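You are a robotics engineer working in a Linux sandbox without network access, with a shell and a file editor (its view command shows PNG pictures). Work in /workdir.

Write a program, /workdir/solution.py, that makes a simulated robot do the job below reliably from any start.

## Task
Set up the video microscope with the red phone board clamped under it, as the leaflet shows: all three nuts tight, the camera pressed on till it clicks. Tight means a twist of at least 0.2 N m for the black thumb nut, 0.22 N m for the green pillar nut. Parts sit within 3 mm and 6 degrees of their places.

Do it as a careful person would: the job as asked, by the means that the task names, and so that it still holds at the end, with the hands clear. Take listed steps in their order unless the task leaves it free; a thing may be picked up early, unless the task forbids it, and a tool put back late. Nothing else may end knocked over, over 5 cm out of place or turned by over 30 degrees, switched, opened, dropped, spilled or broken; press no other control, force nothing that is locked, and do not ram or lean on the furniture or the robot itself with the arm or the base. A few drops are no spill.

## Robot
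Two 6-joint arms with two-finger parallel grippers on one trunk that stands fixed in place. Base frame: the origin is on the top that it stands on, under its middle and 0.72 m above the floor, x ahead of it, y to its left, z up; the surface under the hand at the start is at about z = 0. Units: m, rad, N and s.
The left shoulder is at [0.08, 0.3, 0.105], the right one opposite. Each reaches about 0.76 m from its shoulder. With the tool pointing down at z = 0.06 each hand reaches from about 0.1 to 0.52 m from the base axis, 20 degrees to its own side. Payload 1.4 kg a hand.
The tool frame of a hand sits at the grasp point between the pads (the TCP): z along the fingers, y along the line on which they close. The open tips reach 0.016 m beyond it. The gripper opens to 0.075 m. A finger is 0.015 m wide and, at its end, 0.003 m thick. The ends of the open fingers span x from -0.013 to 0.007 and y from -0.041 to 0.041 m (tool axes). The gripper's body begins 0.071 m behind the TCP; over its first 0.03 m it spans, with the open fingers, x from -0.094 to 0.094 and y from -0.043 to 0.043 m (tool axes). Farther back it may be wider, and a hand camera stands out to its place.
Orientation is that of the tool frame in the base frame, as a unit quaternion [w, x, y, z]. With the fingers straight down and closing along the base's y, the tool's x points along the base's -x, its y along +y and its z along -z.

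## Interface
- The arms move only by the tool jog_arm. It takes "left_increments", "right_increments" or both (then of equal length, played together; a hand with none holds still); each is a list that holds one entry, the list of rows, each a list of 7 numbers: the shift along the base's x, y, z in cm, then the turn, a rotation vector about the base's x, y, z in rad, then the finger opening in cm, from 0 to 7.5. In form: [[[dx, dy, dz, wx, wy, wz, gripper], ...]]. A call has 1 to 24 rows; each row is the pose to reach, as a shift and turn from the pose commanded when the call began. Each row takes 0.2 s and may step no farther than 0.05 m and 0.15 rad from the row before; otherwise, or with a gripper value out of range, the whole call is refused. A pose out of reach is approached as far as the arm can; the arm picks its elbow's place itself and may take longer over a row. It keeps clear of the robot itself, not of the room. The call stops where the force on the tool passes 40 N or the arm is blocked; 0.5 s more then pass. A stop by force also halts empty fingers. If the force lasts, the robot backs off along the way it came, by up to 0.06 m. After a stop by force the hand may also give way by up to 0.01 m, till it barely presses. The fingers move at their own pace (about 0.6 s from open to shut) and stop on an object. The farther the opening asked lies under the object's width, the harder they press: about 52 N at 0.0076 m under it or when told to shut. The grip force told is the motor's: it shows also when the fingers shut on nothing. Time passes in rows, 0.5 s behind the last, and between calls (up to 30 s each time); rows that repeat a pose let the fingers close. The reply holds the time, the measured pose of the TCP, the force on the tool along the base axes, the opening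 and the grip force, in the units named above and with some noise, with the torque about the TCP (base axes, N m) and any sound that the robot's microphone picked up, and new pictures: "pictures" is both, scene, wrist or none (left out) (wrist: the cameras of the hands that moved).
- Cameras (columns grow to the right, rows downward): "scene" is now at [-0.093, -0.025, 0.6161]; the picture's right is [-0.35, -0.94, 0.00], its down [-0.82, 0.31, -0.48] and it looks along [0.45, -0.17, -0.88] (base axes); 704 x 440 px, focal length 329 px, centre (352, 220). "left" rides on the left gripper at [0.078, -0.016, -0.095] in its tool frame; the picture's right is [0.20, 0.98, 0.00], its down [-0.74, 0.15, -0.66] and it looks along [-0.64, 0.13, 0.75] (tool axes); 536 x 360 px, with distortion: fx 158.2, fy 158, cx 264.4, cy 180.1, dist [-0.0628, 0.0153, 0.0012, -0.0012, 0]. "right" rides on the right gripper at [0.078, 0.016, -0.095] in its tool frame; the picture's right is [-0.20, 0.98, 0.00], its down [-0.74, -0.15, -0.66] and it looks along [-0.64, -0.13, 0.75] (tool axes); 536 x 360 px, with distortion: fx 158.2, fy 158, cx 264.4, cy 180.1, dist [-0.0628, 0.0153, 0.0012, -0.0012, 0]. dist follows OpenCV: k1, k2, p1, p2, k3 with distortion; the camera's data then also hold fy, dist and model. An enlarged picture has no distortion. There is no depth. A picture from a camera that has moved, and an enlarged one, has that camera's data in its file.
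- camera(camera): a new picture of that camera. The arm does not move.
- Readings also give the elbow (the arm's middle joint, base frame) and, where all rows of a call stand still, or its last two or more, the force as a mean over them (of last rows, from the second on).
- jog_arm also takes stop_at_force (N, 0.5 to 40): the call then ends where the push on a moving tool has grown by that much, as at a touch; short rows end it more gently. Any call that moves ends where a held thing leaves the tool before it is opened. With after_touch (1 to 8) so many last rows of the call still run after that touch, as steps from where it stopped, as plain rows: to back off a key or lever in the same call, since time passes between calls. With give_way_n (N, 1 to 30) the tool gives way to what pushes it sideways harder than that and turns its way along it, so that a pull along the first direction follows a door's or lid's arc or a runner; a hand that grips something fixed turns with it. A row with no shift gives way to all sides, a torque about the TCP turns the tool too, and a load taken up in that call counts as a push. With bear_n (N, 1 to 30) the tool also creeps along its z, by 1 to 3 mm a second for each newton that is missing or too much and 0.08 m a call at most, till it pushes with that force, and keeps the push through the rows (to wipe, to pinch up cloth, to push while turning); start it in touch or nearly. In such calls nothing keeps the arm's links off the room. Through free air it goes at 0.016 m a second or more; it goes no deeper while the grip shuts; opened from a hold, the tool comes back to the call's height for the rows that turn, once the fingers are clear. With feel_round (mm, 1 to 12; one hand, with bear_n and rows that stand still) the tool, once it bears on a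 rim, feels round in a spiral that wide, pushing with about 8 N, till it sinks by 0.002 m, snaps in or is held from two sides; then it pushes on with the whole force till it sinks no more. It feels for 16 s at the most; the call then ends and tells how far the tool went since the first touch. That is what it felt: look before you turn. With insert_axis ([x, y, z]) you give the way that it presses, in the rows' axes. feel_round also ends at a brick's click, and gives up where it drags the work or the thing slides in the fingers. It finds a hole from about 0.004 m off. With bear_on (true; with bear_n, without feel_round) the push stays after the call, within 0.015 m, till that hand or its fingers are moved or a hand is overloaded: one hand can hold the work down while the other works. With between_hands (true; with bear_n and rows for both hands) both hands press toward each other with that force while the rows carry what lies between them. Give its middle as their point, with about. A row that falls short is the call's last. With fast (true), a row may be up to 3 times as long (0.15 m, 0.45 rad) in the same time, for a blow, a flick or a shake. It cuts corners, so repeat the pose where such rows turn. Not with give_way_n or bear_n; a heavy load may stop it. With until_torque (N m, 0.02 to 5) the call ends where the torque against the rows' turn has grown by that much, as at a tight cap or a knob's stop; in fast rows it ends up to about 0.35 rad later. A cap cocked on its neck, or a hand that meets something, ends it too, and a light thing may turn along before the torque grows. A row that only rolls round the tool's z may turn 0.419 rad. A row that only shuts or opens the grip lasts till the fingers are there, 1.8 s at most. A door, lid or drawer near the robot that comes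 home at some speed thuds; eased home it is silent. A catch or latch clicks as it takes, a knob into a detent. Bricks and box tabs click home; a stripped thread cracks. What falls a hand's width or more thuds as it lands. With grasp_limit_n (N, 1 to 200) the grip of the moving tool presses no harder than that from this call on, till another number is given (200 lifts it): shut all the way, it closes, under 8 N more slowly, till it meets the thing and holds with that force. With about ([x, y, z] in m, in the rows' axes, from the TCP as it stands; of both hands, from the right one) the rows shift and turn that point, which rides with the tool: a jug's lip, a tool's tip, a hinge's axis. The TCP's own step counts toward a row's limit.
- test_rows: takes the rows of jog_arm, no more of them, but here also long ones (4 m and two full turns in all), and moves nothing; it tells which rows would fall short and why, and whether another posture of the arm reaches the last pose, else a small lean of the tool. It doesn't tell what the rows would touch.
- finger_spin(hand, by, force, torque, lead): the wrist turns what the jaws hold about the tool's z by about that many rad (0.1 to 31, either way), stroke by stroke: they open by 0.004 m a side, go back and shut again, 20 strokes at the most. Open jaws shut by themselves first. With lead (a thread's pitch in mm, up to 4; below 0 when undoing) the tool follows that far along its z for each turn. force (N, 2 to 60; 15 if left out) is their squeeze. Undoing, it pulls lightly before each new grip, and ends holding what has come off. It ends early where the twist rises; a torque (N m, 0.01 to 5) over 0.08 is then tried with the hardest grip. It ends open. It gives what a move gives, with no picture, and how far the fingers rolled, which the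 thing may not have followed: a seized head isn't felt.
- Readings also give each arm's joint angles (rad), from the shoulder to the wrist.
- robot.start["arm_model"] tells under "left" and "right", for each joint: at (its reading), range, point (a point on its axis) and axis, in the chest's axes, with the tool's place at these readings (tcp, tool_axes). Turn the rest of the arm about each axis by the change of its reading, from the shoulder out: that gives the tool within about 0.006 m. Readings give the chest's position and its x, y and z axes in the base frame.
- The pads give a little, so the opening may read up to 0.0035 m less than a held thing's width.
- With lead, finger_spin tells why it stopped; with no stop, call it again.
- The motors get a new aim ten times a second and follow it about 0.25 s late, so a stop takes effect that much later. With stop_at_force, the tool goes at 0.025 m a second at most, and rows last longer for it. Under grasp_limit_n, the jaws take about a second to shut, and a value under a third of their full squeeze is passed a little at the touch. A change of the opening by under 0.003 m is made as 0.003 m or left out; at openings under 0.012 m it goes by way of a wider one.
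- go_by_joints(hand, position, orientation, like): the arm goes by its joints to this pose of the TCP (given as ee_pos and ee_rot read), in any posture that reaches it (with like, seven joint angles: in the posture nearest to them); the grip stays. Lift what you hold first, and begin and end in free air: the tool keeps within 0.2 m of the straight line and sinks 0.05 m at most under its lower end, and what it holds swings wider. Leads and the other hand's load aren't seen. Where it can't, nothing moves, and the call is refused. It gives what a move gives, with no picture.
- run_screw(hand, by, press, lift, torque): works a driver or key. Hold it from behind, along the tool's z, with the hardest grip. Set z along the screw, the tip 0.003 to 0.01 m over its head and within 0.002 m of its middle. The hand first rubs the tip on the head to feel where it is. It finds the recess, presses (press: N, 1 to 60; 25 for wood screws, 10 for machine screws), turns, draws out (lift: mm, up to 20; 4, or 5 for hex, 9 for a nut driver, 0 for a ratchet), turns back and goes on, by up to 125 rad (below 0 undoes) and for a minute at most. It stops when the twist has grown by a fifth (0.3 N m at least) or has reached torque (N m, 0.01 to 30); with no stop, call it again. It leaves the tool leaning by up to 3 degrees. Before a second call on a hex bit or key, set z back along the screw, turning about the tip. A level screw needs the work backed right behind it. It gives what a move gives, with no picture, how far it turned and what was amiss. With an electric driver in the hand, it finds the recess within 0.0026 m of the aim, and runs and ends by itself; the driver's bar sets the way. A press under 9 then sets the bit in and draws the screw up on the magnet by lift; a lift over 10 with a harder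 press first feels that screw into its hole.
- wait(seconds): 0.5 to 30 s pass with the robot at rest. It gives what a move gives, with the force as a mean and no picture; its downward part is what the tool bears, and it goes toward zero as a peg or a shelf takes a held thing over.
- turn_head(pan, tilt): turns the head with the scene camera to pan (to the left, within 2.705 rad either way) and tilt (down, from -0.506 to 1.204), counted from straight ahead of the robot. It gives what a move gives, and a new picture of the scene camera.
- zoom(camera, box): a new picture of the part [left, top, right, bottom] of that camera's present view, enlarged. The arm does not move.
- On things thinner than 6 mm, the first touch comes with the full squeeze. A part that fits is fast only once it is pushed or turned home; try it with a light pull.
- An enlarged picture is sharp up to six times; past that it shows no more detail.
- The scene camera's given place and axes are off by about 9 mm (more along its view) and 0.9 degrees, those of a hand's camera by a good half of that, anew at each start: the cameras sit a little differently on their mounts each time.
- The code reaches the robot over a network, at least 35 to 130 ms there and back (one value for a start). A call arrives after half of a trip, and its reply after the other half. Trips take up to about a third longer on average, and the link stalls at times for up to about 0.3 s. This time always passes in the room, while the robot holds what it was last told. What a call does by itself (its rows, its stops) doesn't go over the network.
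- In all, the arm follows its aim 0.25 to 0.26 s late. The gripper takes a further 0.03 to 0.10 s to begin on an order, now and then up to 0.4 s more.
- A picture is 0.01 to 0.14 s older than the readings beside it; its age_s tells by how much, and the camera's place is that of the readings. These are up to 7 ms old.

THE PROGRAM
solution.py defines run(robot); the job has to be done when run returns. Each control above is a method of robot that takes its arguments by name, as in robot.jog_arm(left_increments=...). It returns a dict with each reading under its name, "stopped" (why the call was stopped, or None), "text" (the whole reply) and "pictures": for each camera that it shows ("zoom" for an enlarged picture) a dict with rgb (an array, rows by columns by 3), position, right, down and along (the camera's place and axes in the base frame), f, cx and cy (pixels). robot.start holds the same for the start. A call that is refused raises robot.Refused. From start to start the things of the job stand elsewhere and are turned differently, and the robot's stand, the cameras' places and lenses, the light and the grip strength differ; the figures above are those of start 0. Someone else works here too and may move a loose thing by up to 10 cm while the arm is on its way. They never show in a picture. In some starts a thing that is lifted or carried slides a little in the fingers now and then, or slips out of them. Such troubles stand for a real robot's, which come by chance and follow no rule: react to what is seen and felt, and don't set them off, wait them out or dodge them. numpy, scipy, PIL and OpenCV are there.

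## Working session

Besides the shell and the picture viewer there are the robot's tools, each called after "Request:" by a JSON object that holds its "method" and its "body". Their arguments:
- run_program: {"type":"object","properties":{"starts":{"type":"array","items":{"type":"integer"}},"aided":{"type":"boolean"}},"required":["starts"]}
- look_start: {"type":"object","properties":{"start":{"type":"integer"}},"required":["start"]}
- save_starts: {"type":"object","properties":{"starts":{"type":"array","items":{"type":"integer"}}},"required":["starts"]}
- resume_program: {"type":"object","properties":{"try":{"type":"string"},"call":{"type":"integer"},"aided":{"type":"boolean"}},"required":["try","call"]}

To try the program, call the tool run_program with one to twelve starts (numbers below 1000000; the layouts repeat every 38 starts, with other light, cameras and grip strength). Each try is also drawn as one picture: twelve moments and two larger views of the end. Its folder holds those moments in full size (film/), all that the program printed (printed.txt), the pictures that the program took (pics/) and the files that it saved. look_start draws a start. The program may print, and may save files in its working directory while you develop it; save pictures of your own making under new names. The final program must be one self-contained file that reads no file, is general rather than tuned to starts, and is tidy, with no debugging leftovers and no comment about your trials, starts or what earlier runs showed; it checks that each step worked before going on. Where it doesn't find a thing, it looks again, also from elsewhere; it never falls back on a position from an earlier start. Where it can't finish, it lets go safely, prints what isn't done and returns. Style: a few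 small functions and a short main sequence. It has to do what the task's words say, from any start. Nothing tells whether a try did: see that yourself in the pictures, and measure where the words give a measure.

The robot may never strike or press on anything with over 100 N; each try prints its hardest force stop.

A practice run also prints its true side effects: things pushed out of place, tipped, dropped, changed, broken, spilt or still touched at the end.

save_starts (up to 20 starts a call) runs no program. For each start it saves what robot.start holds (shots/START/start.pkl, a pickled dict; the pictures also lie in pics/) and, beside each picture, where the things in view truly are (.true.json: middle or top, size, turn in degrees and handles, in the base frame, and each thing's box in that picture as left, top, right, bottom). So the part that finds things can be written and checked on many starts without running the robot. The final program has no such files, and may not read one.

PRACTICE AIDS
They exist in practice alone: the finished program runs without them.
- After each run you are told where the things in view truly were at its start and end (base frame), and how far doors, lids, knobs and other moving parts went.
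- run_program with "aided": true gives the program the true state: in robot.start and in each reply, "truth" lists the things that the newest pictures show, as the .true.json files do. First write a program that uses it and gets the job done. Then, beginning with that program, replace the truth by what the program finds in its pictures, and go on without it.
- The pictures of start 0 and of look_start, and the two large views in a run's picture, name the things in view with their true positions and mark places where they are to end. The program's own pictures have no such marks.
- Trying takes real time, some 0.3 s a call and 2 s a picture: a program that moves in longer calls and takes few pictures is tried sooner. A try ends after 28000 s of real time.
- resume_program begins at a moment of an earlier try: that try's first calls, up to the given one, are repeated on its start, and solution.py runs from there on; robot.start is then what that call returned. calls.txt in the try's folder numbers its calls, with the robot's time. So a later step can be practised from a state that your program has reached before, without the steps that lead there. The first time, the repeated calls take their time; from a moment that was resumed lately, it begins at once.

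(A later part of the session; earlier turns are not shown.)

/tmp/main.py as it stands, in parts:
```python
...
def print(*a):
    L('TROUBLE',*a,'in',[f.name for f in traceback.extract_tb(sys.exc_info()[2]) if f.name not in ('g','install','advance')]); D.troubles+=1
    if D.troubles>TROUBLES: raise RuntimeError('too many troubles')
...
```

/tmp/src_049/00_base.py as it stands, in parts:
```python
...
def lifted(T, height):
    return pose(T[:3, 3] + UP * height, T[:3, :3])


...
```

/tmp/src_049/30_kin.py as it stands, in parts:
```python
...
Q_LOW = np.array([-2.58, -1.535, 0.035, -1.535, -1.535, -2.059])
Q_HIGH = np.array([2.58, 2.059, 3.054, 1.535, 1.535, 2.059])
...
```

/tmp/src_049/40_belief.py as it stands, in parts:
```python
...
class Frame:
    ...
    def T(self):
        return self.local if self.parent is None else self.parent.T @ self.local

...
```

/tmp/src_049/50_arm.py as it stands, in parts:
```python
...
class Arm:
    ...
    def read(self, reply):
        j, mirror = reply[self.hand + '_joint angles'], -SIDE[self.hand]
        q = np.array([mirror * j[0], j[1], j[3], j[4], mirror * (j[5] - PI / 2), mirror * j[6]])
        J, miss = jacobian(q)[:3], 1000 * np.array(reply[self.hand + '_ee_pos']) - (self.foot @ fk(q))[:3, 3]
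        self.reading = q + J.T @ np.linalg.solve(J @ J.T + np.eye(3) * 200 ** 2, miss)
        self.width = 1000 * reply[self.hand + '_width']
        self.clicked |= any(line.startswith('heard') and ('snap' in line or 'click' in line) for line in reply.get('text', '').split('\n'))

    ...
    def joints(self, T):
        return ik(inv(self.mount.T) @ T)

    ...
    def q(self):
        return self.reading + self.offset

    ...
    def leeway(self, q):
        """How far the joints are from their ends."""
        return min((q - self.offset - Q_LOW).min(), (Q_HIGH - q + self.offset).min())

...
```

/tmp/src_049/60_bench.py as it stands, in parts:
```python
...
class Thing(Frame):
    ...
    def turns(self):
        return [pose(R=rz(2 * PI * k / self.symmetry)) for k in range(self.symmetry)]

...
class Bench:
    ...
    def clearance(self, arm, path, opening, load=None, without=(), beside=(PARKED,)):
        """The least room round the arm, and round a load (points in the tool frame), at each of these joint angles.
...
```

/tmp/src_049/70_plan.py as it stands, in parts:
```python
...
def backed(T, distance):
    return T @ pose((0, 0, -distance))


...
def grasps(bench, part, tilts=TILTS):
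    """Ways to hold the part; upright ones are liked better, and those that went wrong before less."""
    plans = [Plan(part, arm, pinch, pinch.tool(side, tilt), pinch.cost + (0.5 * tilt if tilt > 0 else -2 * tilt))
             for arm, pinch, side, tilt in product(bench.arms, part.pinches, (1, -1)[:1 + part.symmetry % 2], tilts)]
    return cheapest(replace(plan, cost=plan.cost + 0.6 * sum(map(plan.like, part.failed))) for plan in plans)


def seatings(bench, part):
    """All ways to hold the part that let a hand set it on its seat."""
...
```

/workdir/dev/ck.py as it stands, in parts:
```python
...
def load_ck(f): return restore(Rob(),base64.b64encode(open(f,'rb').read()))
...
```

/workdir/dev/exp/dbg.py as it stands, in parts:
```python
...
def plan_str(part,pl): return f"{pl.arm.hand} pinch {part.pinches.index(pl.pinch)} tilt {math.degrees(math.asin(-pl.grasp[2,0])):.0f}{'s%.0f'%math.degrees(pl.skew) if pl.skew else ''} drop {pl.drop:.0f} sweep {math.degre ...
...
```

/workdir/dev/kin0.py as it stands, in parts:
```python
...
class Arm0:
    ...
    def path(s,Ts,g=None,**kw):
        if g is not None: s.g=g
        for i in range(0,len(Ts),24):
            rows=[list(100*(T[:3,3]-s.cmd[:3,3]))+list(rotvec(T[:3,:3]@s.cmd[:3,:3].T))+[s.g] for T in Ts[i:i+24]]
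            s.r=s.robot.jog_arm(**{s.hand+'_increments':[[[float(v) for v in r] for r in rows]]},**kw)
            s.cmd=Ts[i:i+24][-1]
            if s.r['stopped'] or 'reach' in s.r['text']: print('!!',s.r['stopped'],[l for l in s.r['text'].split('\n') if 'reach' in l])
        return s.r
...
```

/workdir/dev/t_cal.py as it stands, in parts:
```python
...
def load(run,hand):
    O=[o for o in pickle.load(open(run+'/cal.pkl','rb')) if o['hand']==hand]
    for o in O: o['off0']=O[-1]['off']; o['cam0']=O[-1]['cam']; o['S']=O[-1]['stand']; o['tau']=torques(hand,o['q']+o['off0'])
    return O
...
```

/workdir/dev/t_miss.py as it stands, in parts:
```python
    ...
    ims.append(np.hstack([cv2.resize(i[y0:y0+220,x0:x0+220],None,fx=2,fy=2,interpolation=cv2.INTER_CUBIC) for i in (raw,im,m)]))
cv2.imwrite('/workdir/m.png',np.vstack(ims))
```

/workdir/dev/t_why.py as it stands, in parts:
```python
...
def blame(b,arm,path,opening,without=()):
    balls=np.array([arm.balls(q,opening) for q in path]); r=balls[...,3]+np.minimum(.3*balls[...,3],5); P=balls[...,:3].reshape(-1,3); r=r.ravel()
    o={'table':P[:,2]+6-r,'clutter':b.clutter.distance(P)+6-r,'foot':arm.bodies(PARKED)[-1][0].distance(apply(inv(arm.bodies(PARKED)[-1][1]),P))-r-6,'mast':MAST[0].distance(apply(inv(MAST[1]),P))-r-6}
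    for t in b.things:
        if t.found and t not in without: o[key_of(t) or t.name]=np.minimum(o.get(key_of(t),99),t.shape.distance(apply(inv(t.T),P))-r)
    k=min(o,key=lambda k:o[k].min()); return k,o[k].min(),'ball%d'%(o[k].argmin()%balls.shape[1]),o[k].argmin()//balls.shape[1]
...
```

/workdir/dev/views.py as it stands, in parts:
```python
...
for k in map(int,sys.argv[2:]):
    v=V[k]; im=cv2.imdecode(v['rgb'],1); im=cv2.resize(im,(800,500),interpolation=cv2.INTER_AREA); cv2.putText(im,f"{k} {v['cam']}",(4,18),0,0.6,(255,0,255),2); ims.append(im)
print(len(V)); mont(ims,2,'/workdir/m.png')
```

```bash
cd /workdir; grep -n "=====" runs/049_start21/dbg.txt | tail -16; grep -n "=====" runs/049_start24/dbg.txt | tail -15;  grep -n "=====" runs/049_start28/dbg.txt | tail -15; grep -n "=====" runs/049_start27/dbg.txt | grep brack; ls runs/049_start21/*.z; cat dev/ck.py; cat dev/t_why.py
```

```text
707:[623 1177s] ===== orange spacer right pinch 0 tilt 45 drop 12 sweep 0 cost 1.4  from [408. 179.  -0.] cpu 0
758:[672 1249s] ===== focus arm right pinch 0 tilt 30 drop 0 sweep 0 cost 0.9  from [ 201. -512.    0.] cpu 1
809:[718 1315s] ===== monitor bracket right pinch 0 tilt 0 drop 0 sweep 0 cost 0.1 STOPOVER [184.57 -22.  ] from [ 316. -594.   -0.] cpu 6
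822:[740 1373s] ===== monitor bracket right pinch 0 tilt 0 drop 0 sweep 0 cost 0.1 STOPOVER [238.    -5.43] from [185. -22.   0.] cpu 2
835:[759 1402s] ===== monitor bracket right pinch 0 tilt 0 drop 0 sweep 0 cost 0.1 STOPOVER [184.57 -22.  ] from [239.  -6.   0.] cpu 2
848:[778 1431s] ===== monitor bracket right pinch 0 tilt 0 drop 0 sweep 0 cost 0.1 STOPOVER [238.    -5.43] from [184. -22.   0.] cpu 2
861:[798 1462s] ===== monitor bracket right pinch 0 tilt 0 drop 0 sweep 0 cost 0.1 STOPOVER [184.57 -22.  ] from [238.  -5.   0.] cpu 2
874:[818 1493s] ===== monitor bracket right pinch 0 tilt 0 drop 0 sweep 0 cost 0.1 STOPOVER [238.    -5.43] from [186. -22.   0.] cpu 2
887:[838 1524s] ===== monitor bracket right pinch 0 tilt 0 drop 0 sweep 0 cost 0.1 STOPOVER [184.57 -22.  ] from [237.  -5.   0.] cpu 2
900:[858 1555s] ===== monitor bracket right pinch 0 tilt 0 drop 0 sweep 0 cost 0.1 STOPOVER [238.    -5.43] from [184. -22.   0.] cpu 2
913:[877 1583s] ===== monitor bracket right pinch 0 tilt 0 drop 0 sweep 0 cost 0.1 STOPOVER [184.57 -22.  ] from [238.  -5.   0.] cpu 2
926:[898 1616s] ===== monitor bracket right pinch 0 tilt 0 drop 0 sweep 0 cost 0.1 STOPOVER [238.    -5.43] from [186. -21.   0.] cpu 2
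939:[917 1645s] ===== monitor bracket right pinch 0 tilt 0 drop 0 sweep 0 cost 0.1 STOPOVER [184.57 -22.  ] from [239.  -4.   0.] cpu 2
955:[936 1672s] ===== monitor bracket left pinch 0 tilt 0 drop 0 sweep 0 cost 0.1 STOPOVER [218.    95.43] from [191. -21.   0.] cpu 2
968:[959 1722s] ===== monitor bracket left pinch 0 tilt 0 drop 0 sweep 0 cost 0.1 STOPOVER [280. 114.] from [216.  96.   0.] cpu 2
981:[981 1758s] ===== monitor bracket left pinch 0 tilt 0 drop 0 sweep 0 cost 0.1 STOPOVER [218.    95.43] from [280. 115.   0.] cpu 2
676:[612 1160s] ===== focus arm right pinch 0 tilt 40 drop 0 sweep 0 cost 1.0  from [ 362. -633.   -0.] cpu 1
725:[658 1226s] ===== monitor bracket right pinch 0 tilt 0 drop 0 sweep 0 cost 0.0 STOPOVER [168.   -45.43] from [ 330. -519.    0.] cpu 7
738:[678 1278s] ===== monitor bracket right pinch 0 tilt 0 drop 0 sweep 0 cost 0.1 STOPOVER [230. -14.] from [169. -46.   0.] cpu 2
751:[698 1309s] ===== monitor bracket right pinch 0 tilt 0 drop 0 sweep 0 cost 0.1 STOPOVER [168.   -45.43] from [230. -14.   0.] cpu 2
764:[716 1335s] ===== monitor bracket right pinch 0 tilt 0 drop 0 sweep 0 cost 0.1 STOPOVER [230. -14.] from [168. -46.   0.] cpu 2
777:[734 1362s] ===== monitor bracket right pinch 0 tilt 0 drop 0 sweep 0 cost 0.1 STOPOVER [168.   -45.43] from [231. -13.   0.] cpu 3
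790:[752 1388s] ===== monitor bracket right pinch 0 tilt 0 drop 0 sweep 0 cost 0.1 STOPOVER [230. -14.] from [168. -46.   0.] cpu 2
803:[770 1414s] ===== monitor bracket right pinch 0 tilt 0 drop 0 sweep 0 cost 0.1 STOPOVER [168.   -45.43] from [230. -14.   0.] cpu 2
816:[788 1441s] ===== monitor bracket right pinch 0 tilt 0 drop 0 sweep 0 cost 0.1 STOPOVER [230. -14.] from [169. -45.   0.] cpu 2
829:[806 1467s] ===== monitor bracket right pinch 0 tilt 0 drop 0 sweep 0 cost 0.1 STOPOVER [168.   -45.43] from [231. -14.   0.] cpu 3
842:[824 1494s] ===== monitor bracket right pinch 0 tilt 0 drop 0 sweep 0 cost 0.1 STOPOVER [230. -14.] from [169. -46.   0.] cpu 2
855:[842 1520s] ===== monitor bracket right pinch 0 tilt 0 drop 0 sweep 0 cost 0.1 STOPOVER [168.   -45.43] from [231. -14.   0.] cpu 2
868:[860 1546s] ===== monitor bracket right pinch 0 tilt 0 drop 0 sweep 0 cost 0.1 STOPOVER [230. -14.] from [168. -47.   0.] cpu 2
881:[878 1573s] ===== monitor bracket right pinch 0 tilt 0 drop 0 sweep 0 cost 0.1 STOPOVER [168.   -45.43] from [231. -14.   0.] cpu 2
894:[896 1599s] ===== monitor bracket right pinch 0 tilt 0 drop 0 sweep 0 cost 0.1 STOPOVER [230. -14.] from [168. -46.   0.] cpu 2
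733:[734 1430s] ===== focus arm right pinch 0 tilt 40 drop 0 sweep 0 cost 1.1  from [ 442. -395.    0.] cpu 1
782:[780 1498s] ===== monitor right pinch 0 tilt 60 drop 0 sweep 0 cost 2.3 STOPOVER [280.09  20.05] from [605. -56.   4.] cpu 7
795:[803 1549s] ===== monitor bracket right pinch 0 tilt 20 drop 0 sweep 0 cost 0.5 STOPOVER [308.   125.43] from [ 213. -433.   -0.] cpu 2
808:[824 1596s] ===== monitor bracket left pinch 0 tilt 0 drop 0 sweep 0 cost 0.1 STOPOVER [378.   105.43] from [312. 124.   0.] cpu 2
821:[845 1634s] ===== monitor bracket left pinch 0 tilt 0 drop 0 sweep 0 cost 0.1 STOPOVER [308.   125.43] from [378. 107.   0.] cpu 2
834:[863 1660s] ===== monitor bracket left pinch 0 tilt 0 drop 0 sweep 0 cost 0.1 STOPOVER [378.   105.43] from [307. 126.   0.] cpu 2
847:[883 1690s] ===== monitor bracket left pinch 0 tilt 0 drop 0 sweep 0 cost 0.1 STOPOVER [308.   125.43] from [380. 105.   0.] cpu 3
860:[902 1718s] ===== monitor bracket left pinch 0 tilt 0 drop 0 sweep 0 cost 0.1 STOPOVER [378.   105.43] from [307. 126.   0.] cpu 2
873:[921 1746s] ===== monitor bracket left pinch 0 tilt 0 drop 0 sweep 0 cost 0.1 STOPOVER [308.   125.43] from [378. 104.   0.] cpu 3
886:[940 1774s] ===== monitor bracket left pinch 0 tilt 0 drop 0 sweep 0 cost 0.1 STOPOVER [378.   105.43] from [308. 126.   0.] cpu 2
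899:[960 1804s] ===== monitor bracket left pinch 0 tilt 0 drop 0 sweep 0 cost 0.1 STOPOVER [308.   125.43] from [376. 106.   0.] cpu 2
912:[978 1830s] ===== monitor bracket left pinch 0 tilt 0 drop 0 sweep 0 cost 0.1 STOPOVER [378.   105.43] from [307. 126.   0.] cpu 2
925:[996 1854s] ===== monitor bracket left pinch 0 tilt 0 drop 0 sweep 0 cost 0.1 STOPOVER [308.   125.43] from [376. 108.   0.] cpu 3
938:[1016 1885s] ===== monitor bracket left pinch 0 tilt 0 drop 0 sweep 0 cost 0.1 STOPOVER [378.   105.43] from [310. 125.   0.] cpu 2
951:[1036 1915s] ===== monitor bracket left pinch 0 tilt 0 drop 0 sweep 0 cost 0.1 STOPOVER [308.   125.43] from [378. 106.   0.] cpu 3
717:[696 1248s] ===== monitor bracket right pinch 0 tilt 0 drop 0 sweep 0 cost 0.1 STOPOVER [ 118.   -125.43] from [ 281. -506.   -0.] cpu 10
730:[716 1302s] ===== monitor bracket right pinch 0 tilt -30 drop 0 sweep 0 cost 3.0  from [ 117. -125.    0.] cpu 4
runs/049_start21/ck_0_62.z
runs/049_start21/ck_10_718.z
runs/049_start21/ck_1_116.z
runs/049_start21/ck_2_209.z
runs/049_start21/ck_3_263.z
runs/049_start21/ck_4_301.z
runs/049_start21/ck_5_394.z
runs/049_start21/ck_6_493.z
runs/049_start21/ck_7_549.z
runs/049_start21/ck_8_623.z
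runs/049_start21/ck_9_672.z
exec(open('/workdir/dev/lib.py').read())
os.chdir('/tmp'); exec(open('/workdir/dev/exp/dbg.py').read()); os.chdir('/workdir')
class Rob: pass
def load_ck(f): return restore(Rob(),base64.b64encode(open(f,'rb').read()))
def load_obs(run):
    out=[]
    with open(run+'/obs.pkl','rb') as f:
        while True:
            try: o=pickle.load(f)
            except EOFError: break
            C=o['C']; o['view']=View(dict(rgb=cv2.imdecode(o['jpg'],1),f=o['f'],cx=o['centre'][0]+.5,cy=o['centre'][1]+.5,position=C[:3,3]/1000,right=C[:3,0],down=C[:3,1],along=C[:3,2]))
            o['others']=[(SHAPES[n] if isinstance(n,str) else fingers(round(n[1]),n[2]),U) for n,U in o['others'] if isinstance(n,str) or 0<=n[1]<80]; out.append(o)
    return out
def big(view,items,others=(),up=2,gamma=1):
    im=cv2.resize(np.clip(255*(np.clip(view.rgb,0,255)/255)**gamma,0,255).astype('u1')[:,:,::-1],None,fx=up,fy=up,interpolation=cv2.INTER_CUBIC)
    for shape,T in items:
        e=Edges(view,shape,T,others)
        if not len(e.local): continue
        px,off,w=e.peaks(T,5); good=(w*np.exp(-0.5*(off/1.3)**2)).max(1)>0.3
        for u,g in zip((px+.5)*up-.5,good): cv2.circle(im,(int(round(u[0])),int(round(u[1]))),1,(0,255,0) if g else (0,0,255),-1)
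    return im
# why can't part K of start N be taken: t_why.py N:K ...
import sys; A=sys.argv[1:]; sys.argv=['x']
exec(open('/workdir/dev/t_plan.py').read())
from collections import Counter
def blame(b,arm,path,opening,without=()):
    balls=np.array([arm.balls(q,opening) for q in path]); r=balls[...,3]+np.minimum(.3*balls[...,3],5); P=balls[...,:3].reshape(-1,3); r=r.ravel()
    o={'table':P[:,2]+6-r,'clutter':b.clutter.distance(P)+6-r,'foot':arm.bodies(PARKED)[-1][0].distance(apply(inv(arm.bodies(PARKED)[-1][1]),P))-r-6,'mast':MAST[0].distance(apply(inv(MAST[1]),P))-r-6}
    for t in b.things:
        if t.found and t not in without: o[key_of(t) or t.name]=np.minimum(o.get(key_of(t),99),t.shape.distance(apply(inv(t.T),P))-r)
    k=min(o,key=lambda k:o[k].min()); return k,o[k].min(),'ball%d'%(o[k].argmin()%balls.shape[1]),o[k].argmin()//balls.shape[1]
def top(b,p,R=170):
    c=p.middle; g=np.stack(np.meshgrid(np.linspace(R,-R,340),np.linspace(R,-R,340),indexing='ij'),-1)+c[:2]; P=np.c_[g.reshape(-1,2),np.zeros(340*340)]
    eye=np.r_[c[:2],20000]; _,col,own=cast(b.scene()+[a.bodies(PARKED)[-1] for a in b.arms]+[MAST],eye,unit(P-eye)); h=b.clutter.height[tuple(np.round((P-Clutter.CORNER)/10).astype(int)[:,:2].T)]
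    col[h>0]=0.5*col[h>0]+0.5*np.c_[np.minimum(100+h*19,255),0*h,0*h][h>0]; im=col.reshape(340,340,3)[:,:,::-1].astype('u1').copy(); return im
ims=[]
for a in A:
    n,k=a.split(':'); b,parts=state(n); p=parts[int(k)]
    for q in parts[:int(k)]: q.put(q.seat.host,q.seat.T,spread(.3,.003)); q.seated=q.found=True
    res=[]; 
    for pl in grasps(b,p,TILTS):
        for turn in p.turns():
            tool=p.T@turn@pl.grasp; poses=[tool,backed(tool,16),backed(tool,32),lifted(tool,32)]; path=[pl.arm.solve(T) for T in poses]
            if any(q is None for q in path): continue
            path=[ik(pl.arm.hand,lifted(T,2.)) for T in poses]
            res.append((b.clearance(pl.arm,path,pl.pinch.width+13).min(),plan_str(p,pl)[:24],blame(b,pl.arm,path,pl.pinch.width+13)))
    res.sort(key=lambda r:-r[0]); print(a,p.name,p.T[:2,3].round(),round(math.degrees(yaw_of(p.T))),'reachable',len(res),'seatings',sorted({plan_str(p,pl)[:24].replace(' pinch ','').replace(' tilt ','/').split()[0] for pl in seatings(b,p,p.seat)})[:14])
    for r in res[:2]: print('    %.1f'%r[0],r[1],r[2][0],'%.1f'%r[2][1],*r[2][2:])
    im=top(b,p); cv2.putText(im,a,(4,16),0,0.6,(255,255,255),2); ims.append(im)
while len(ims)%4: ims.append(ims[0]*0)
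cv2.imwrite('m.png',np.vstack([np.hstack(ims[k:k+4]) for k in range(0,len(ims),4)]))
```

View /workdir/runs/049_start20/film.png

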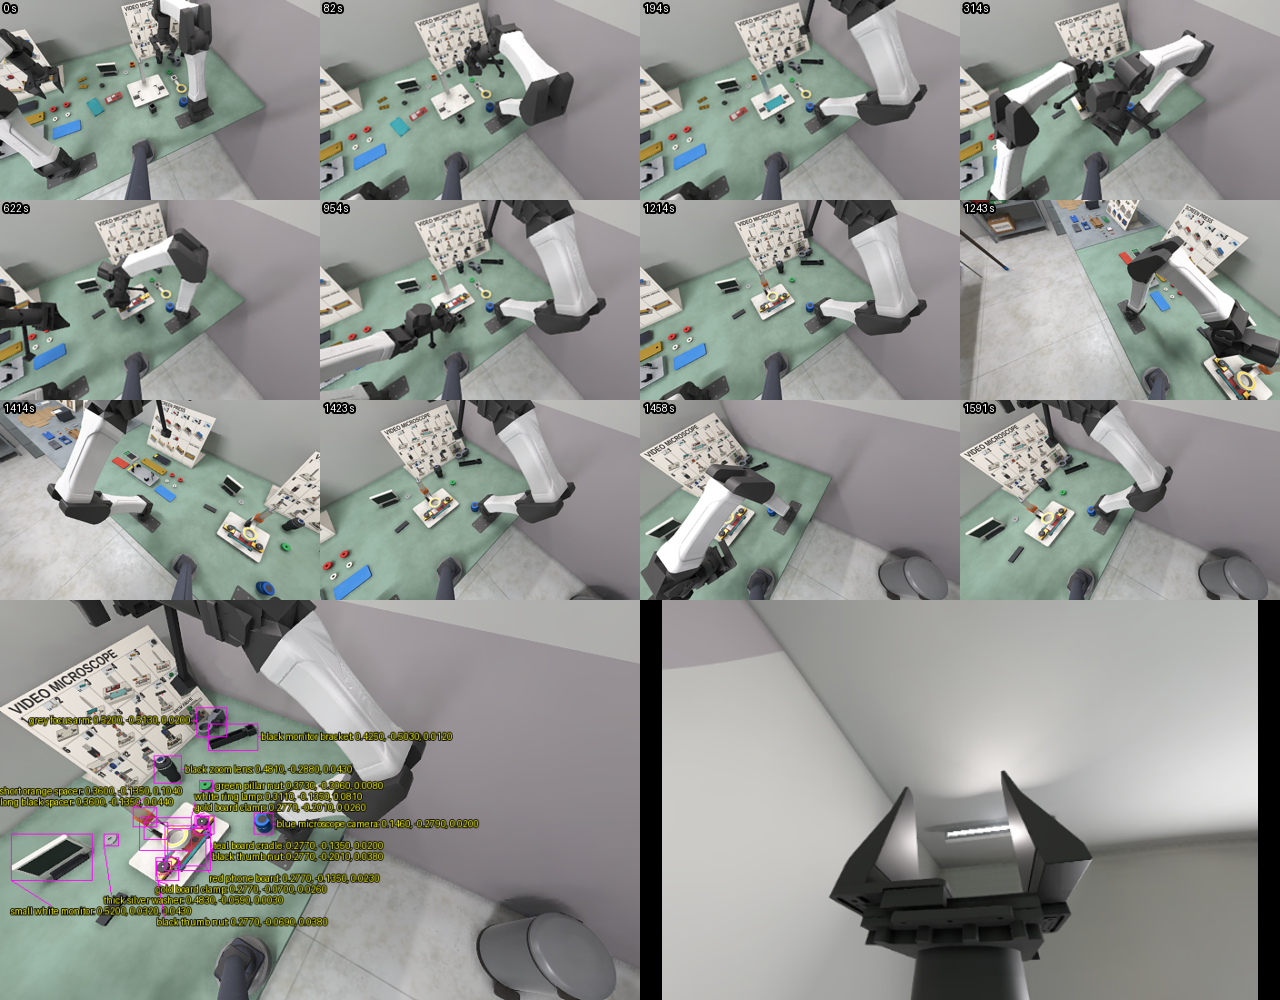

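```bash
cd /workdir; awk -F'[][ ]' '$2>=617 && $2<=720' runs/049_start20/dbg.txt | cut -c1-200 | head -60; cat > /tmp/v20.py <<'E'
import pickle,cv2,numpy as np
V=pickle.load(open('/workdir/runs/049_start20/views.pkl','rb'))
ims=[]
for k,v in enumerate(V):
    im=cv2.imdecode(v['rgb'],1); T=v['T']; p=(np.array([520,-513,20.])-T[:3,3])@T[:3,:3]
    if p[2]<=0: continue
    u=v['f']*p[:2]/p[2]+v['centre']; r=int(v['f']*110/p[2])
    if not (0<u[0]<im.shape[1] and 0<u[1]<im.shape[0]): continue
    c=cv2.getRectSubPix(im,(2*r,2*r),tuple(map(float,u))); c=cv2.resize(c,(400,400),interpolation=cv2.INTER_CUBIC); cv2.putText(c,f"{k} {v['cam']}",(4,16),0,0.6,(255,0,255),2); ims.append(c)
print(len(V),len(ims)); ims=ims[:8]
while len(ims)%4: ims.append(ims[0]*0)
cv2.imwrite('/workdir/m.png',np.vstack([np.hstack(ims[k:k+4]) for k in range(0,len(ims),4)]))
E
python3 /tmp/v20.py
```

```text
[617 1168s] see#419 s stand: ok sc 0.97 n 474 moved (0.0 -0.0 -0.0 | 0.0 -0.0 -0.0) sd (0.2 0.2 0.2 | 0.2 0.2 0.2) px/mm 1.5
[617 1168s] see#420 s orange spacer: ok sc 0.71 n 35 moved (-0.1 0.2 -0.1 | -0.0 0.2 0.2) sd (0.2 0.3 0.3 | 0.4 0.4 0.4) px/mm 1.5
[617 1168s] RESULT orange spacer True (0.4 -0.3 0.5 | -0.4 -2.0 -0.4)
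[617 1168s] CHECKPOINT 9 617
[617 1168s] ===== focus arm right pinch 0 tilt 0 drop 0 sweep 0 cost 0.1 STOPOVER [169.26  83.52] from [ 413. -384.   -0.] cpu 6
[620 1181s]   grip (43,) width 43.0 squeeze 0.0
[622 1185s] see#421 r focus arm: ok sc 0.74 n 385 moved (-1.6 -1.5 1.3 | -0.4 0.2 0.1) sd (3.1 2.7 1.9 | 0.5 0.6 1.3) px/mm 2.1
[623 1188s]   settle r 1 calls, miss (0.1 -1.1 -0.5 | 0.0 0.0 0.7) F [ 0.7 -0.1  0.4] sag 
[624 1188s] see#422 r focus arm: ok sc 0.74 n 417 moved (-1.0 -1.1 0.4 | -0.0 -0.0 -0.2) sd (1.3 1.4 0.7 | 0.3 0.3 1.2) px/mm 2.6
[626 1194s]   settle r 2 calls, miss (0.5 -0.1 0.4 | 0.1 0.0 0.3) F [ 0.3 -0.4  0.7] sag [ 1. -3.  2. -1. -2. 14.]
[627 1195s]   grip (0, 200) width 29.5 squeeze 55.1
[629 1196s] see#423 r focus arm: ok sc 0.73 n 296 moved (1.1 -0.4 -0.8 | -0.5 -0.4 0.4) sd (1.0 0.3 1.0 | 0.4 1.1 0.4) px/mm 2.6
[630 1196s] see#424 s focus arm: ok sc 0.71 n 304 moved (0.6 0.9 -0.0 | -0.1 0.1 -0.1) sd (1.1 1.3 0.7 | 0.3 0.3 0.5) px/mm 2.0
[630 1196s] in hand (-0.6 -0.3 1.1 | 0.4 -0.4 -0.2)
[631 1206s] TEXT jog_arm ['heard: thud', 'stopped in row 11 (right hand): the held thing left the tool; the commanded pose is now the measured one']
[632 1208s] TROUBLE the focus arm slipped out of the fingers; trying again in ['set_down', 'travel', 'swing', 'swing', 'send', 'send']
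[633 1209s]   grip (43,) width 43.3 squeeze 0.1
[633 1209s] SEARCH focus arm
[638 1213s]   find merit 0.08 [244. 420.   7.]
[647 1221s]   find merit 0.10 [343. 702.  -1.]
[657 1229s]   find merit 0.03 [ -79. -376.   11.]
[662 1243s]   find merit 0.04 [-71.  87. -13.]
[669 1262s]   find merit 0.04 [ -65. -381.    4.]
[671 1272s]   grip (75.0,) width 75.0 squeeze 0.1
[675 1281s]   find merit 0.01 [ 257. -375.    1.]
[678 1289s]   find merit 0.07 [ 614. -264.    3.]
[681 1300s]   find merit 0.03 [ 567. -222.    4.]
[685 1312s]   find merit 0.01 [  72. -186.   27.]
[689 1325s]   find merit 0.17 [ 535. -567.  -10.]
[692 1337s]   grip (75.0,) width 74.8 squeeze 0.0
[695 1342s]   find merit 0.07 [448. 469.  -3.]
[698 1351s]   find merit 0.01 [353. 399.  -3.]
[702 1365s]   find merit 0.00 None
[706 1378s]   find merit 0.03 [ 763. -124.    3.]
[710 1391s]   find merit 0.05 [457. 548.  -2.]
[710 1391s] FOUND NOT focus arm [ 351. -384.  303.] up 0.63 views 15
[710 1391s] SEARCH focus arm
[712 1391s]   find merit 0.03 [ 576. -304.    6.]
[717 1406s]   find merit 0.10 [442. 457.   9.]
33 10
```

View /workdir/m.png

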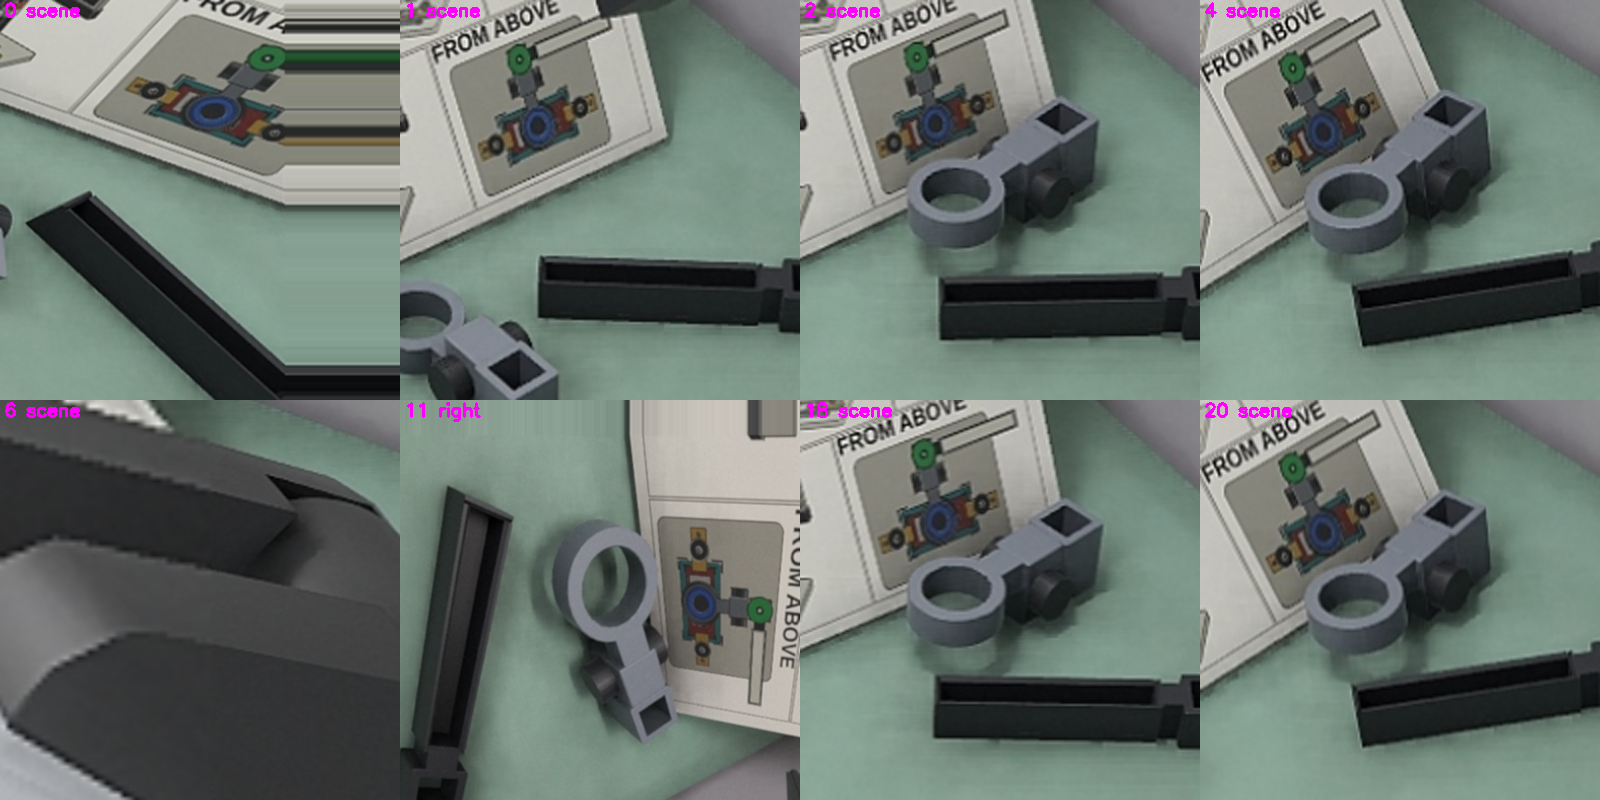

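```bash
cd /workdir; cat dev/t_plan.py; cat dev/mock.py; cat dev/lib.py | head -30; cat dev/t_seat.py; cat dev/stands.json
```

```text
# offline kinematic dry run: t_plan.py N...  (views from runs/035_startN or the newest run of that start; cached in dev/cache)
import sys; ARGS=sys.argv[1:]; __name__='x'
exec(open('/workdir/dev/t_find.py').read())
def state(n):
    f=f'/workdir/dev/cache/{n}.z'
    if not os.path.exists(f):
        b,parts,truth=offline(os.path.dirname(sorted(glob.glob(f'runs/*_start{n}/views.pkl'))[-1])); survey_table(b); del b.head.mosaic
        for p in parts:
            c=[T for k,T in truth if k==key_of(p)]
            if p.found and c:
                T=min(c,key=lambda T:norm(T[:3,3]-p.T[:3,3])); b.belief.observe(p.slope()[:2],np.eye(2)/2,(T[:2,3]-p.T[:2,3])/2)
        shift=np.zeros(3)
        import json
        for fn in glob.glob(f'/workdir/shots/{n}/pics/*.true.json'): truth+=[truth_pose(t) for t in json.load(open(fn))['things'] if t['name'] in TRUTH]
        for p in parts:
            c=[T for k,T in truth if k==key_of(p) and not any(q.found and key_of(q)==k and norm(q.T[:3,3]-T[:3,3])<35 for q in parts)]
            if not p.found and c: p.put(None,pose(shift)@c[0],spread(1,0.01)); p.found=p.mapped=True; mark(p,b.surveys)
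        b.clutter=Clutter(b.surveys); b.robot=None
        for x in (*b.arms,b.head,*[a.camera for a in b.arms]): x.robot=None
        os.chdir('/tmp'); save('c',(b,b.stand,parts)); os.chdir('/workdir'); os.system(f'mv /tmp/ck_c_0.z {f}')
    r=Rob(); r.start=pickle.load(open('/workdir/shots/0/start.pkl','rb')); init=Clutter.__init__
    b,_,parts=restore(r,base64.b64encode(open(f,'rb').read())); Clutter.__init__=init
    for a in b.arms: a.reading=a.aim=PARKED.copy(); a.errors[:]=0
    return b,parts
def dry():
    global screw_down,print,choose,check,tamp,wiggle
    def send(s,path,**k):
        for a,c in zip([s.target]+list(path),path):
            g=gap(s.tool(a),s.tool(c))
            if norm(g[:3])>50 or norm(g[3:])>0.15: OUT.append(f'!ROW({norm(g[:3]):.0f},{norm(g[3:]):.2f})')
        if len(path): s.reading=s.aim=path[-1]-s.offset
        D.rows+=len(path)+3; s.width=s.opening or s.width; s.clicked=True
    def grip(s,o,*a): s.opening=o; s.width=o or D.plan.pinch.width-1.5
    Arm.send,Arm.grip,Arm.settle=send,grip,_settle; Bench.look=lambda s,c,things,*a:things
    def screw_down(plan): plan.part.loose=False
    def print(*a): OUT.append('!'+str(a[0]).replace('; trying again','')[:60])
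    _c=choose; _a=attend
    def att(b,pl):
        t=time.time(); _a(b,pl); o=pl.arm.other; w=o.camera.T[:3,3]-pl.part.seat.T[:3,3]-UP*pl.part.seat.entry
        if os.environ.get('ATT'): OUT.append('!parked' if np.abs(o.q-PARKED).max()<.1 else f'+{key_of(pl.part)[:3]} {norm(w):.0f}/{math.degrees(math.asin(unit(w)[2])):.0f} {time.time()-t:.0f}s')
    globals()['attend']=att
    def choose(b,p):
        t=time.time(); D.plan=pl=_c(b,p); t=time.time()-t; q=pl.part
        OUT.append(('' if q is p else '+')+f"{key_of(q)[:4]} {pl.arm.hand[0]}{q.pinches.index(pl.pinch)}t{math.degrees(math.asin(-pl.grasp[2,0])):.0f}"+(f'k{math.degrees(pl.skew):.0f}' if pl.skew else '')+(f'd{pl.drop:.0f}' if pl.drop else '')+(f's{math.degrees(pl.sweep):.0f}' if 0<pl.sweep<1.2 else '')+(f' c{pl.cost:.1f}' if pl.cost>2.2 else '')+(' VIA' if pl.stopover is not None else '')+(f' [{t:.0f}s]' if t>25 else '')); return pl
    def check(b,pl): p=pl.part; p.put(p.seat.host,p.seat.T,spread(.3,.003)); p.seated=p.found=True
if ARGS:
    S=[(n,state(n)) for n in ARGS]; dry(); import builtins
    for n,(b,parts) in S:
        OUT=[]; t0=time.time(); D.rows=0
        for p in parts:
            try:
                if not p.found: OUT.append(key_of(p)+' unknown'); raise Trouble('')
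                install(b,p)
            except (Trouble,Hopeless) as t: OUT.append('!!'+str(t)); p.put(p.seat.host,p.seat.T,spread(.3,.003)); p.seated=p.found=True; [setattr(a,'held',None) for a in b.arms]
        out=[o for k,o in enumerate(OUT) if o not in OUT[max(k-2,0):k]]
        builtins.print(n,b.stand.T[:2,3].round(),f'{math.degrees(yaw_of(b.stand.T)):.0f}deg {time.time()-t0:.0f}s rows {D.rows}:',', '.join(o for o in out if os.environ.get('ALL') or re.search(r'[!+[]|VIA| c|k-?\d|t-[3-9]|t70',o)),flush=True)
# offline bench from a saved start (no pictures used); stand from dev/stands.json
exec(open('/workdir/dev/truth.py').read())
NAMES={'teal cradle':'cradle','red phone board':'board','gold clamp':'clamp','thumb nut':'nut','long spacer':'long','ring lamp':'lamp','orange spacer':'short','focus arm':'focus','monitor bracket':'bracket','washer':'washer','green nut':'green','zoom lens':'lens','blue camera':'camera','monitor':'monitor','stand':'stand','monitor holder':'holder'}
def short(p): return NAMES[p.name.replace('left ','').replace('right ','')]
class NoClutter:
    def distance(s,p): return np.full(len(p),100.)
class Rob: pass
def mock(n,standT):
    r=Rob(); r.start=pickle.load(open(f'/workdir/shots/{n}/start.pkl','rb')); b=Bench(r); b.clutter=NoClutter(); stand,parts=kit(b)
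    for a in b.arms: a.reading=a.aim=PARKED.copy()
    T={}
    for f in glob.glob(f'/workdir/shots/{n}/pics/*.true.json'):
        for t in json.load(open(f))['things']:
            if t['name'] in TRUTH: T[t['name'],tuple(t['centre'])]=truth_pose(t)
    T=list(T.values()); stand.local=standT; stand.found=True
    for p in parts:
        for k,(nm,U) in enumerate(T):
            if nm==short(p): p.local=U; p.found=True; T.pop(k); break
    return b,stand,parts
import glob, pickle, json, sys, os
sys.path.insert(0,'/workdir/dev')
for _f in sorted(glob.glob('/workdir/dev/src/*.py')): exec(compile(open(_f).read(),_f,'exec'))
from mont import mont
from util import load
np.set_printoptions(precision=2,suppress=True,linewidth=170)
def overlay(view,items,others=(),up=1,gamma=1):
    im=np.clip(255*(np.clip(view.rgb,0,255)/255)**gamma,0,255).astype('u1')[:,:,::-1].copy()
    if up!=1: im=cv2.resize(im,None,fx=up,fy=up,interpolation=cv2.INTER_CUBIC)
    for k,(shape,T) in enumerate(items):
        e=Edges(view,shape,T,[it for j,it in enumerate(items) if j!=k]+list(others))
        if len(e.local)==0: continue
        px,off,w=e.peaks(T,5); good=(w*np.exp(-0.5*(off/1.3)**2)).max(1)>0.3
        for u,g in zip(px,good):
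            u=(u+0.5)*up-0.5
            cv2.circle(im,(int(round(u[0])),int(round(u[1]))),0 if up==1 else 1,(0,255,0) if g else (0,0,255),-1)
    return im
def shift_search(view,shape,T,others=(),rng=40):
    e=Edges(view,shape,T,others,most=150); px,_=e.jacobian(T)
    g=np.arange(-rng,rng+1,2.0); S=np.stack(np.meshgrid(g,g),-1).reshape(-1,2)
    r=e.response(px[:,None]+S[None],2.0,1.5); sc=(r*r/(1+r*r)).mean(0); return S[sc.argmax()],sc.max()
def bundle(make,par,obs,free,its=4,par_sig=2.0,reach=5,verbose=True):
    """obs: list of [views, T, prior, cov, others]; fits poses and parameters"""
    par=dict(par); par0=dict(par)
    for it in range(its):
        sh=make(par); D=[]
        for k in free:
            q=dict(par); q[k]+=1e-4; s2=make(q); D.append((s2.points-sh.points)/1e-4 if s2.points.shape==sh.points.shape else sh.points*0)
        D=np.array(D); n=len(free); H=np.eye(n)/par_sig**2; g=np.array([(par0[k]-par[k]) for k in free])/par_sig**2; sc=[]
        for o in obs:
# why can't part K of start N be seated: t_seat.py N:K ...
import sys; A=sys.argv[1:]; sys.argv=['x']
src=open('/workdir/dev/t_why.py').read(); exec(src[:src.index('ims=[]')].replace("A=sys.argv[1:]","_=0"))
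for a in A:
    n,k=a.split(':'); b,parts=state(n); p=parts[int(k)]
    for q in parts[:int(k)]: q.put(q.seat.host,q.seat.T,spread(.3,.003)); q.seated=q.found=True
    res=[]
    for pl in grasps(b,p):
        for turn in p.turns():
            tool=p.seat.T@turn@pl.grasp; path=[ik(pl.arm.hand,T) for T in (tool,backed(tool,32),lifted(tool,p.seat.entry),lifted(tool,p.seat.entry+14))]
            if any(q is None for q in path): continue
            lee=[pl.arm.leeway(q) for q in path]; q=path[int(np.argmin(lee))]
            if min(lee)>-0.25: res.append((min(lee),plan_str(p,pl)[:24],'side',np.sign(pl.grasp[1,0]*pl.grasp[2,2]+1e-9),'joint',int(np.minimum(q-Q_LOW,Q_HIGH-q).argmin()),'at',int(np.argmin(lee)),'q2 %.2f'%min(q[2] for q in path),'room %.1f'%b.clearance(pl.arm,path,pl.pinch.width+8,without=[p]).min(),blame(b,pl.arm,path,pl.pinch.width+8,[p])[::2]))
    print(a,p.T[:2,3].round(),round(math.degrees(yaw_of(p.T))))
    for r in sorted(res,key=lambda r:-r[0])[:12]: print('  %.2f'%r[0],*r[1:])
{"0": [272.0, -97.0, -1], "1": [258, -352, 0], "2": [281.0, -116.0, 1], "3": [286.0, -87.0, 0], "4": [280.0, -133.0, 0], "5": [180.0, -186.0, 0], "6": [279.0, -88.0, -1], "7": [285.0, -194.0, 0], "8": [270.0, -77.0, 0], "9": [287.0, -95.0, -1], "10": [269.0, -87.0, 0], "11": [271.0, 7.0, 0], "12": [277.0, 16.0, 0], "13": [251.0, -80.0, 0], "14": [258.0, -88.0, 0], "15": [291.0, 13.0, 0], "16": [285.0, 105.0, 0], "17": [265.0, -86.0, 1], "18": [278.0, -104.0, 0], "19": [277.0, 113.0, 0]}
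```

```bash
cd /workdir; cat > /tmp/b1.py <<'E'
import sys; A=sys.argv[1:]; sys.argv=['x']
src=open('/workdir/dev/t_why.py').read(); exec(src[:src.index('ims=[]')].replace("A=sys.argv[1:]","_=0"))
for n in A:
    b,stand,parts=load_ck(glob.glob(f'runs/049_start{n}/ck_10_*.z')[0]); p=parts[10]
    print(n,'stand',stand.T[:2,3].round(),[ (a.hand,(a.offset*1000).round()) for a in b.arms])
    S=seatings(b,p)
    print('  seatings',[plan_str(p,pl) for pl in S])
    res=[]
    for pl in grasps(b,p):
        for turn in p.turns():
            tool=p.seat.T@turn@pl.grasp; path=[pl.arm.joints(T) for T in (tool,backed(tool,32),lifted(tool,p.seat.entry),lifted(tool,p.seat.entry+14))]
            if any(q is None for q in path): continue
            lee=[pl.arm.leeway(q) for q in path]; q=path[int(np.argmin(lee))]
            if min(lee)>-0.25: res.append((min(lee),plan_str(p,pl)[:24],'side',np.sign(pl.grasp[1,0]*pl.grasp[2,2]+1e-9),'joint',int(np.minimum(q-Q_LOW,Q_HIGH-q).argmin()),'at',int(np.argmin(lee)),'q2 %.2f'%min(q[2] for q in path),'room %.1f'%b.clearance(pl.arm,path,pl.pinch.width+8,without=[p]).min(),blame(b,pl.arm,path,pl.pinch.width+8,[p])[::2],q.round(2)))
    for r in sorted(res,key=lambda r:-r[0])[:16]: print('  %.2f'%r[0],*r[1:])
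E
OMP_NUM_THREADS=1 python3 /tmp/b1.py 21 24 28 27 2>&1 | cut -c1-420
```

```text
Traceback (most recent call last):
  File "/tmp/b1.py", line 4, in <module>
    b,stand,parts=load_ck(glob.glob(f'runs/049_start{n}/ck_10_*.z')[0]); p=parts[10]
                  ^^^^^^^
NameError: name 'load_ck' is not defined
```

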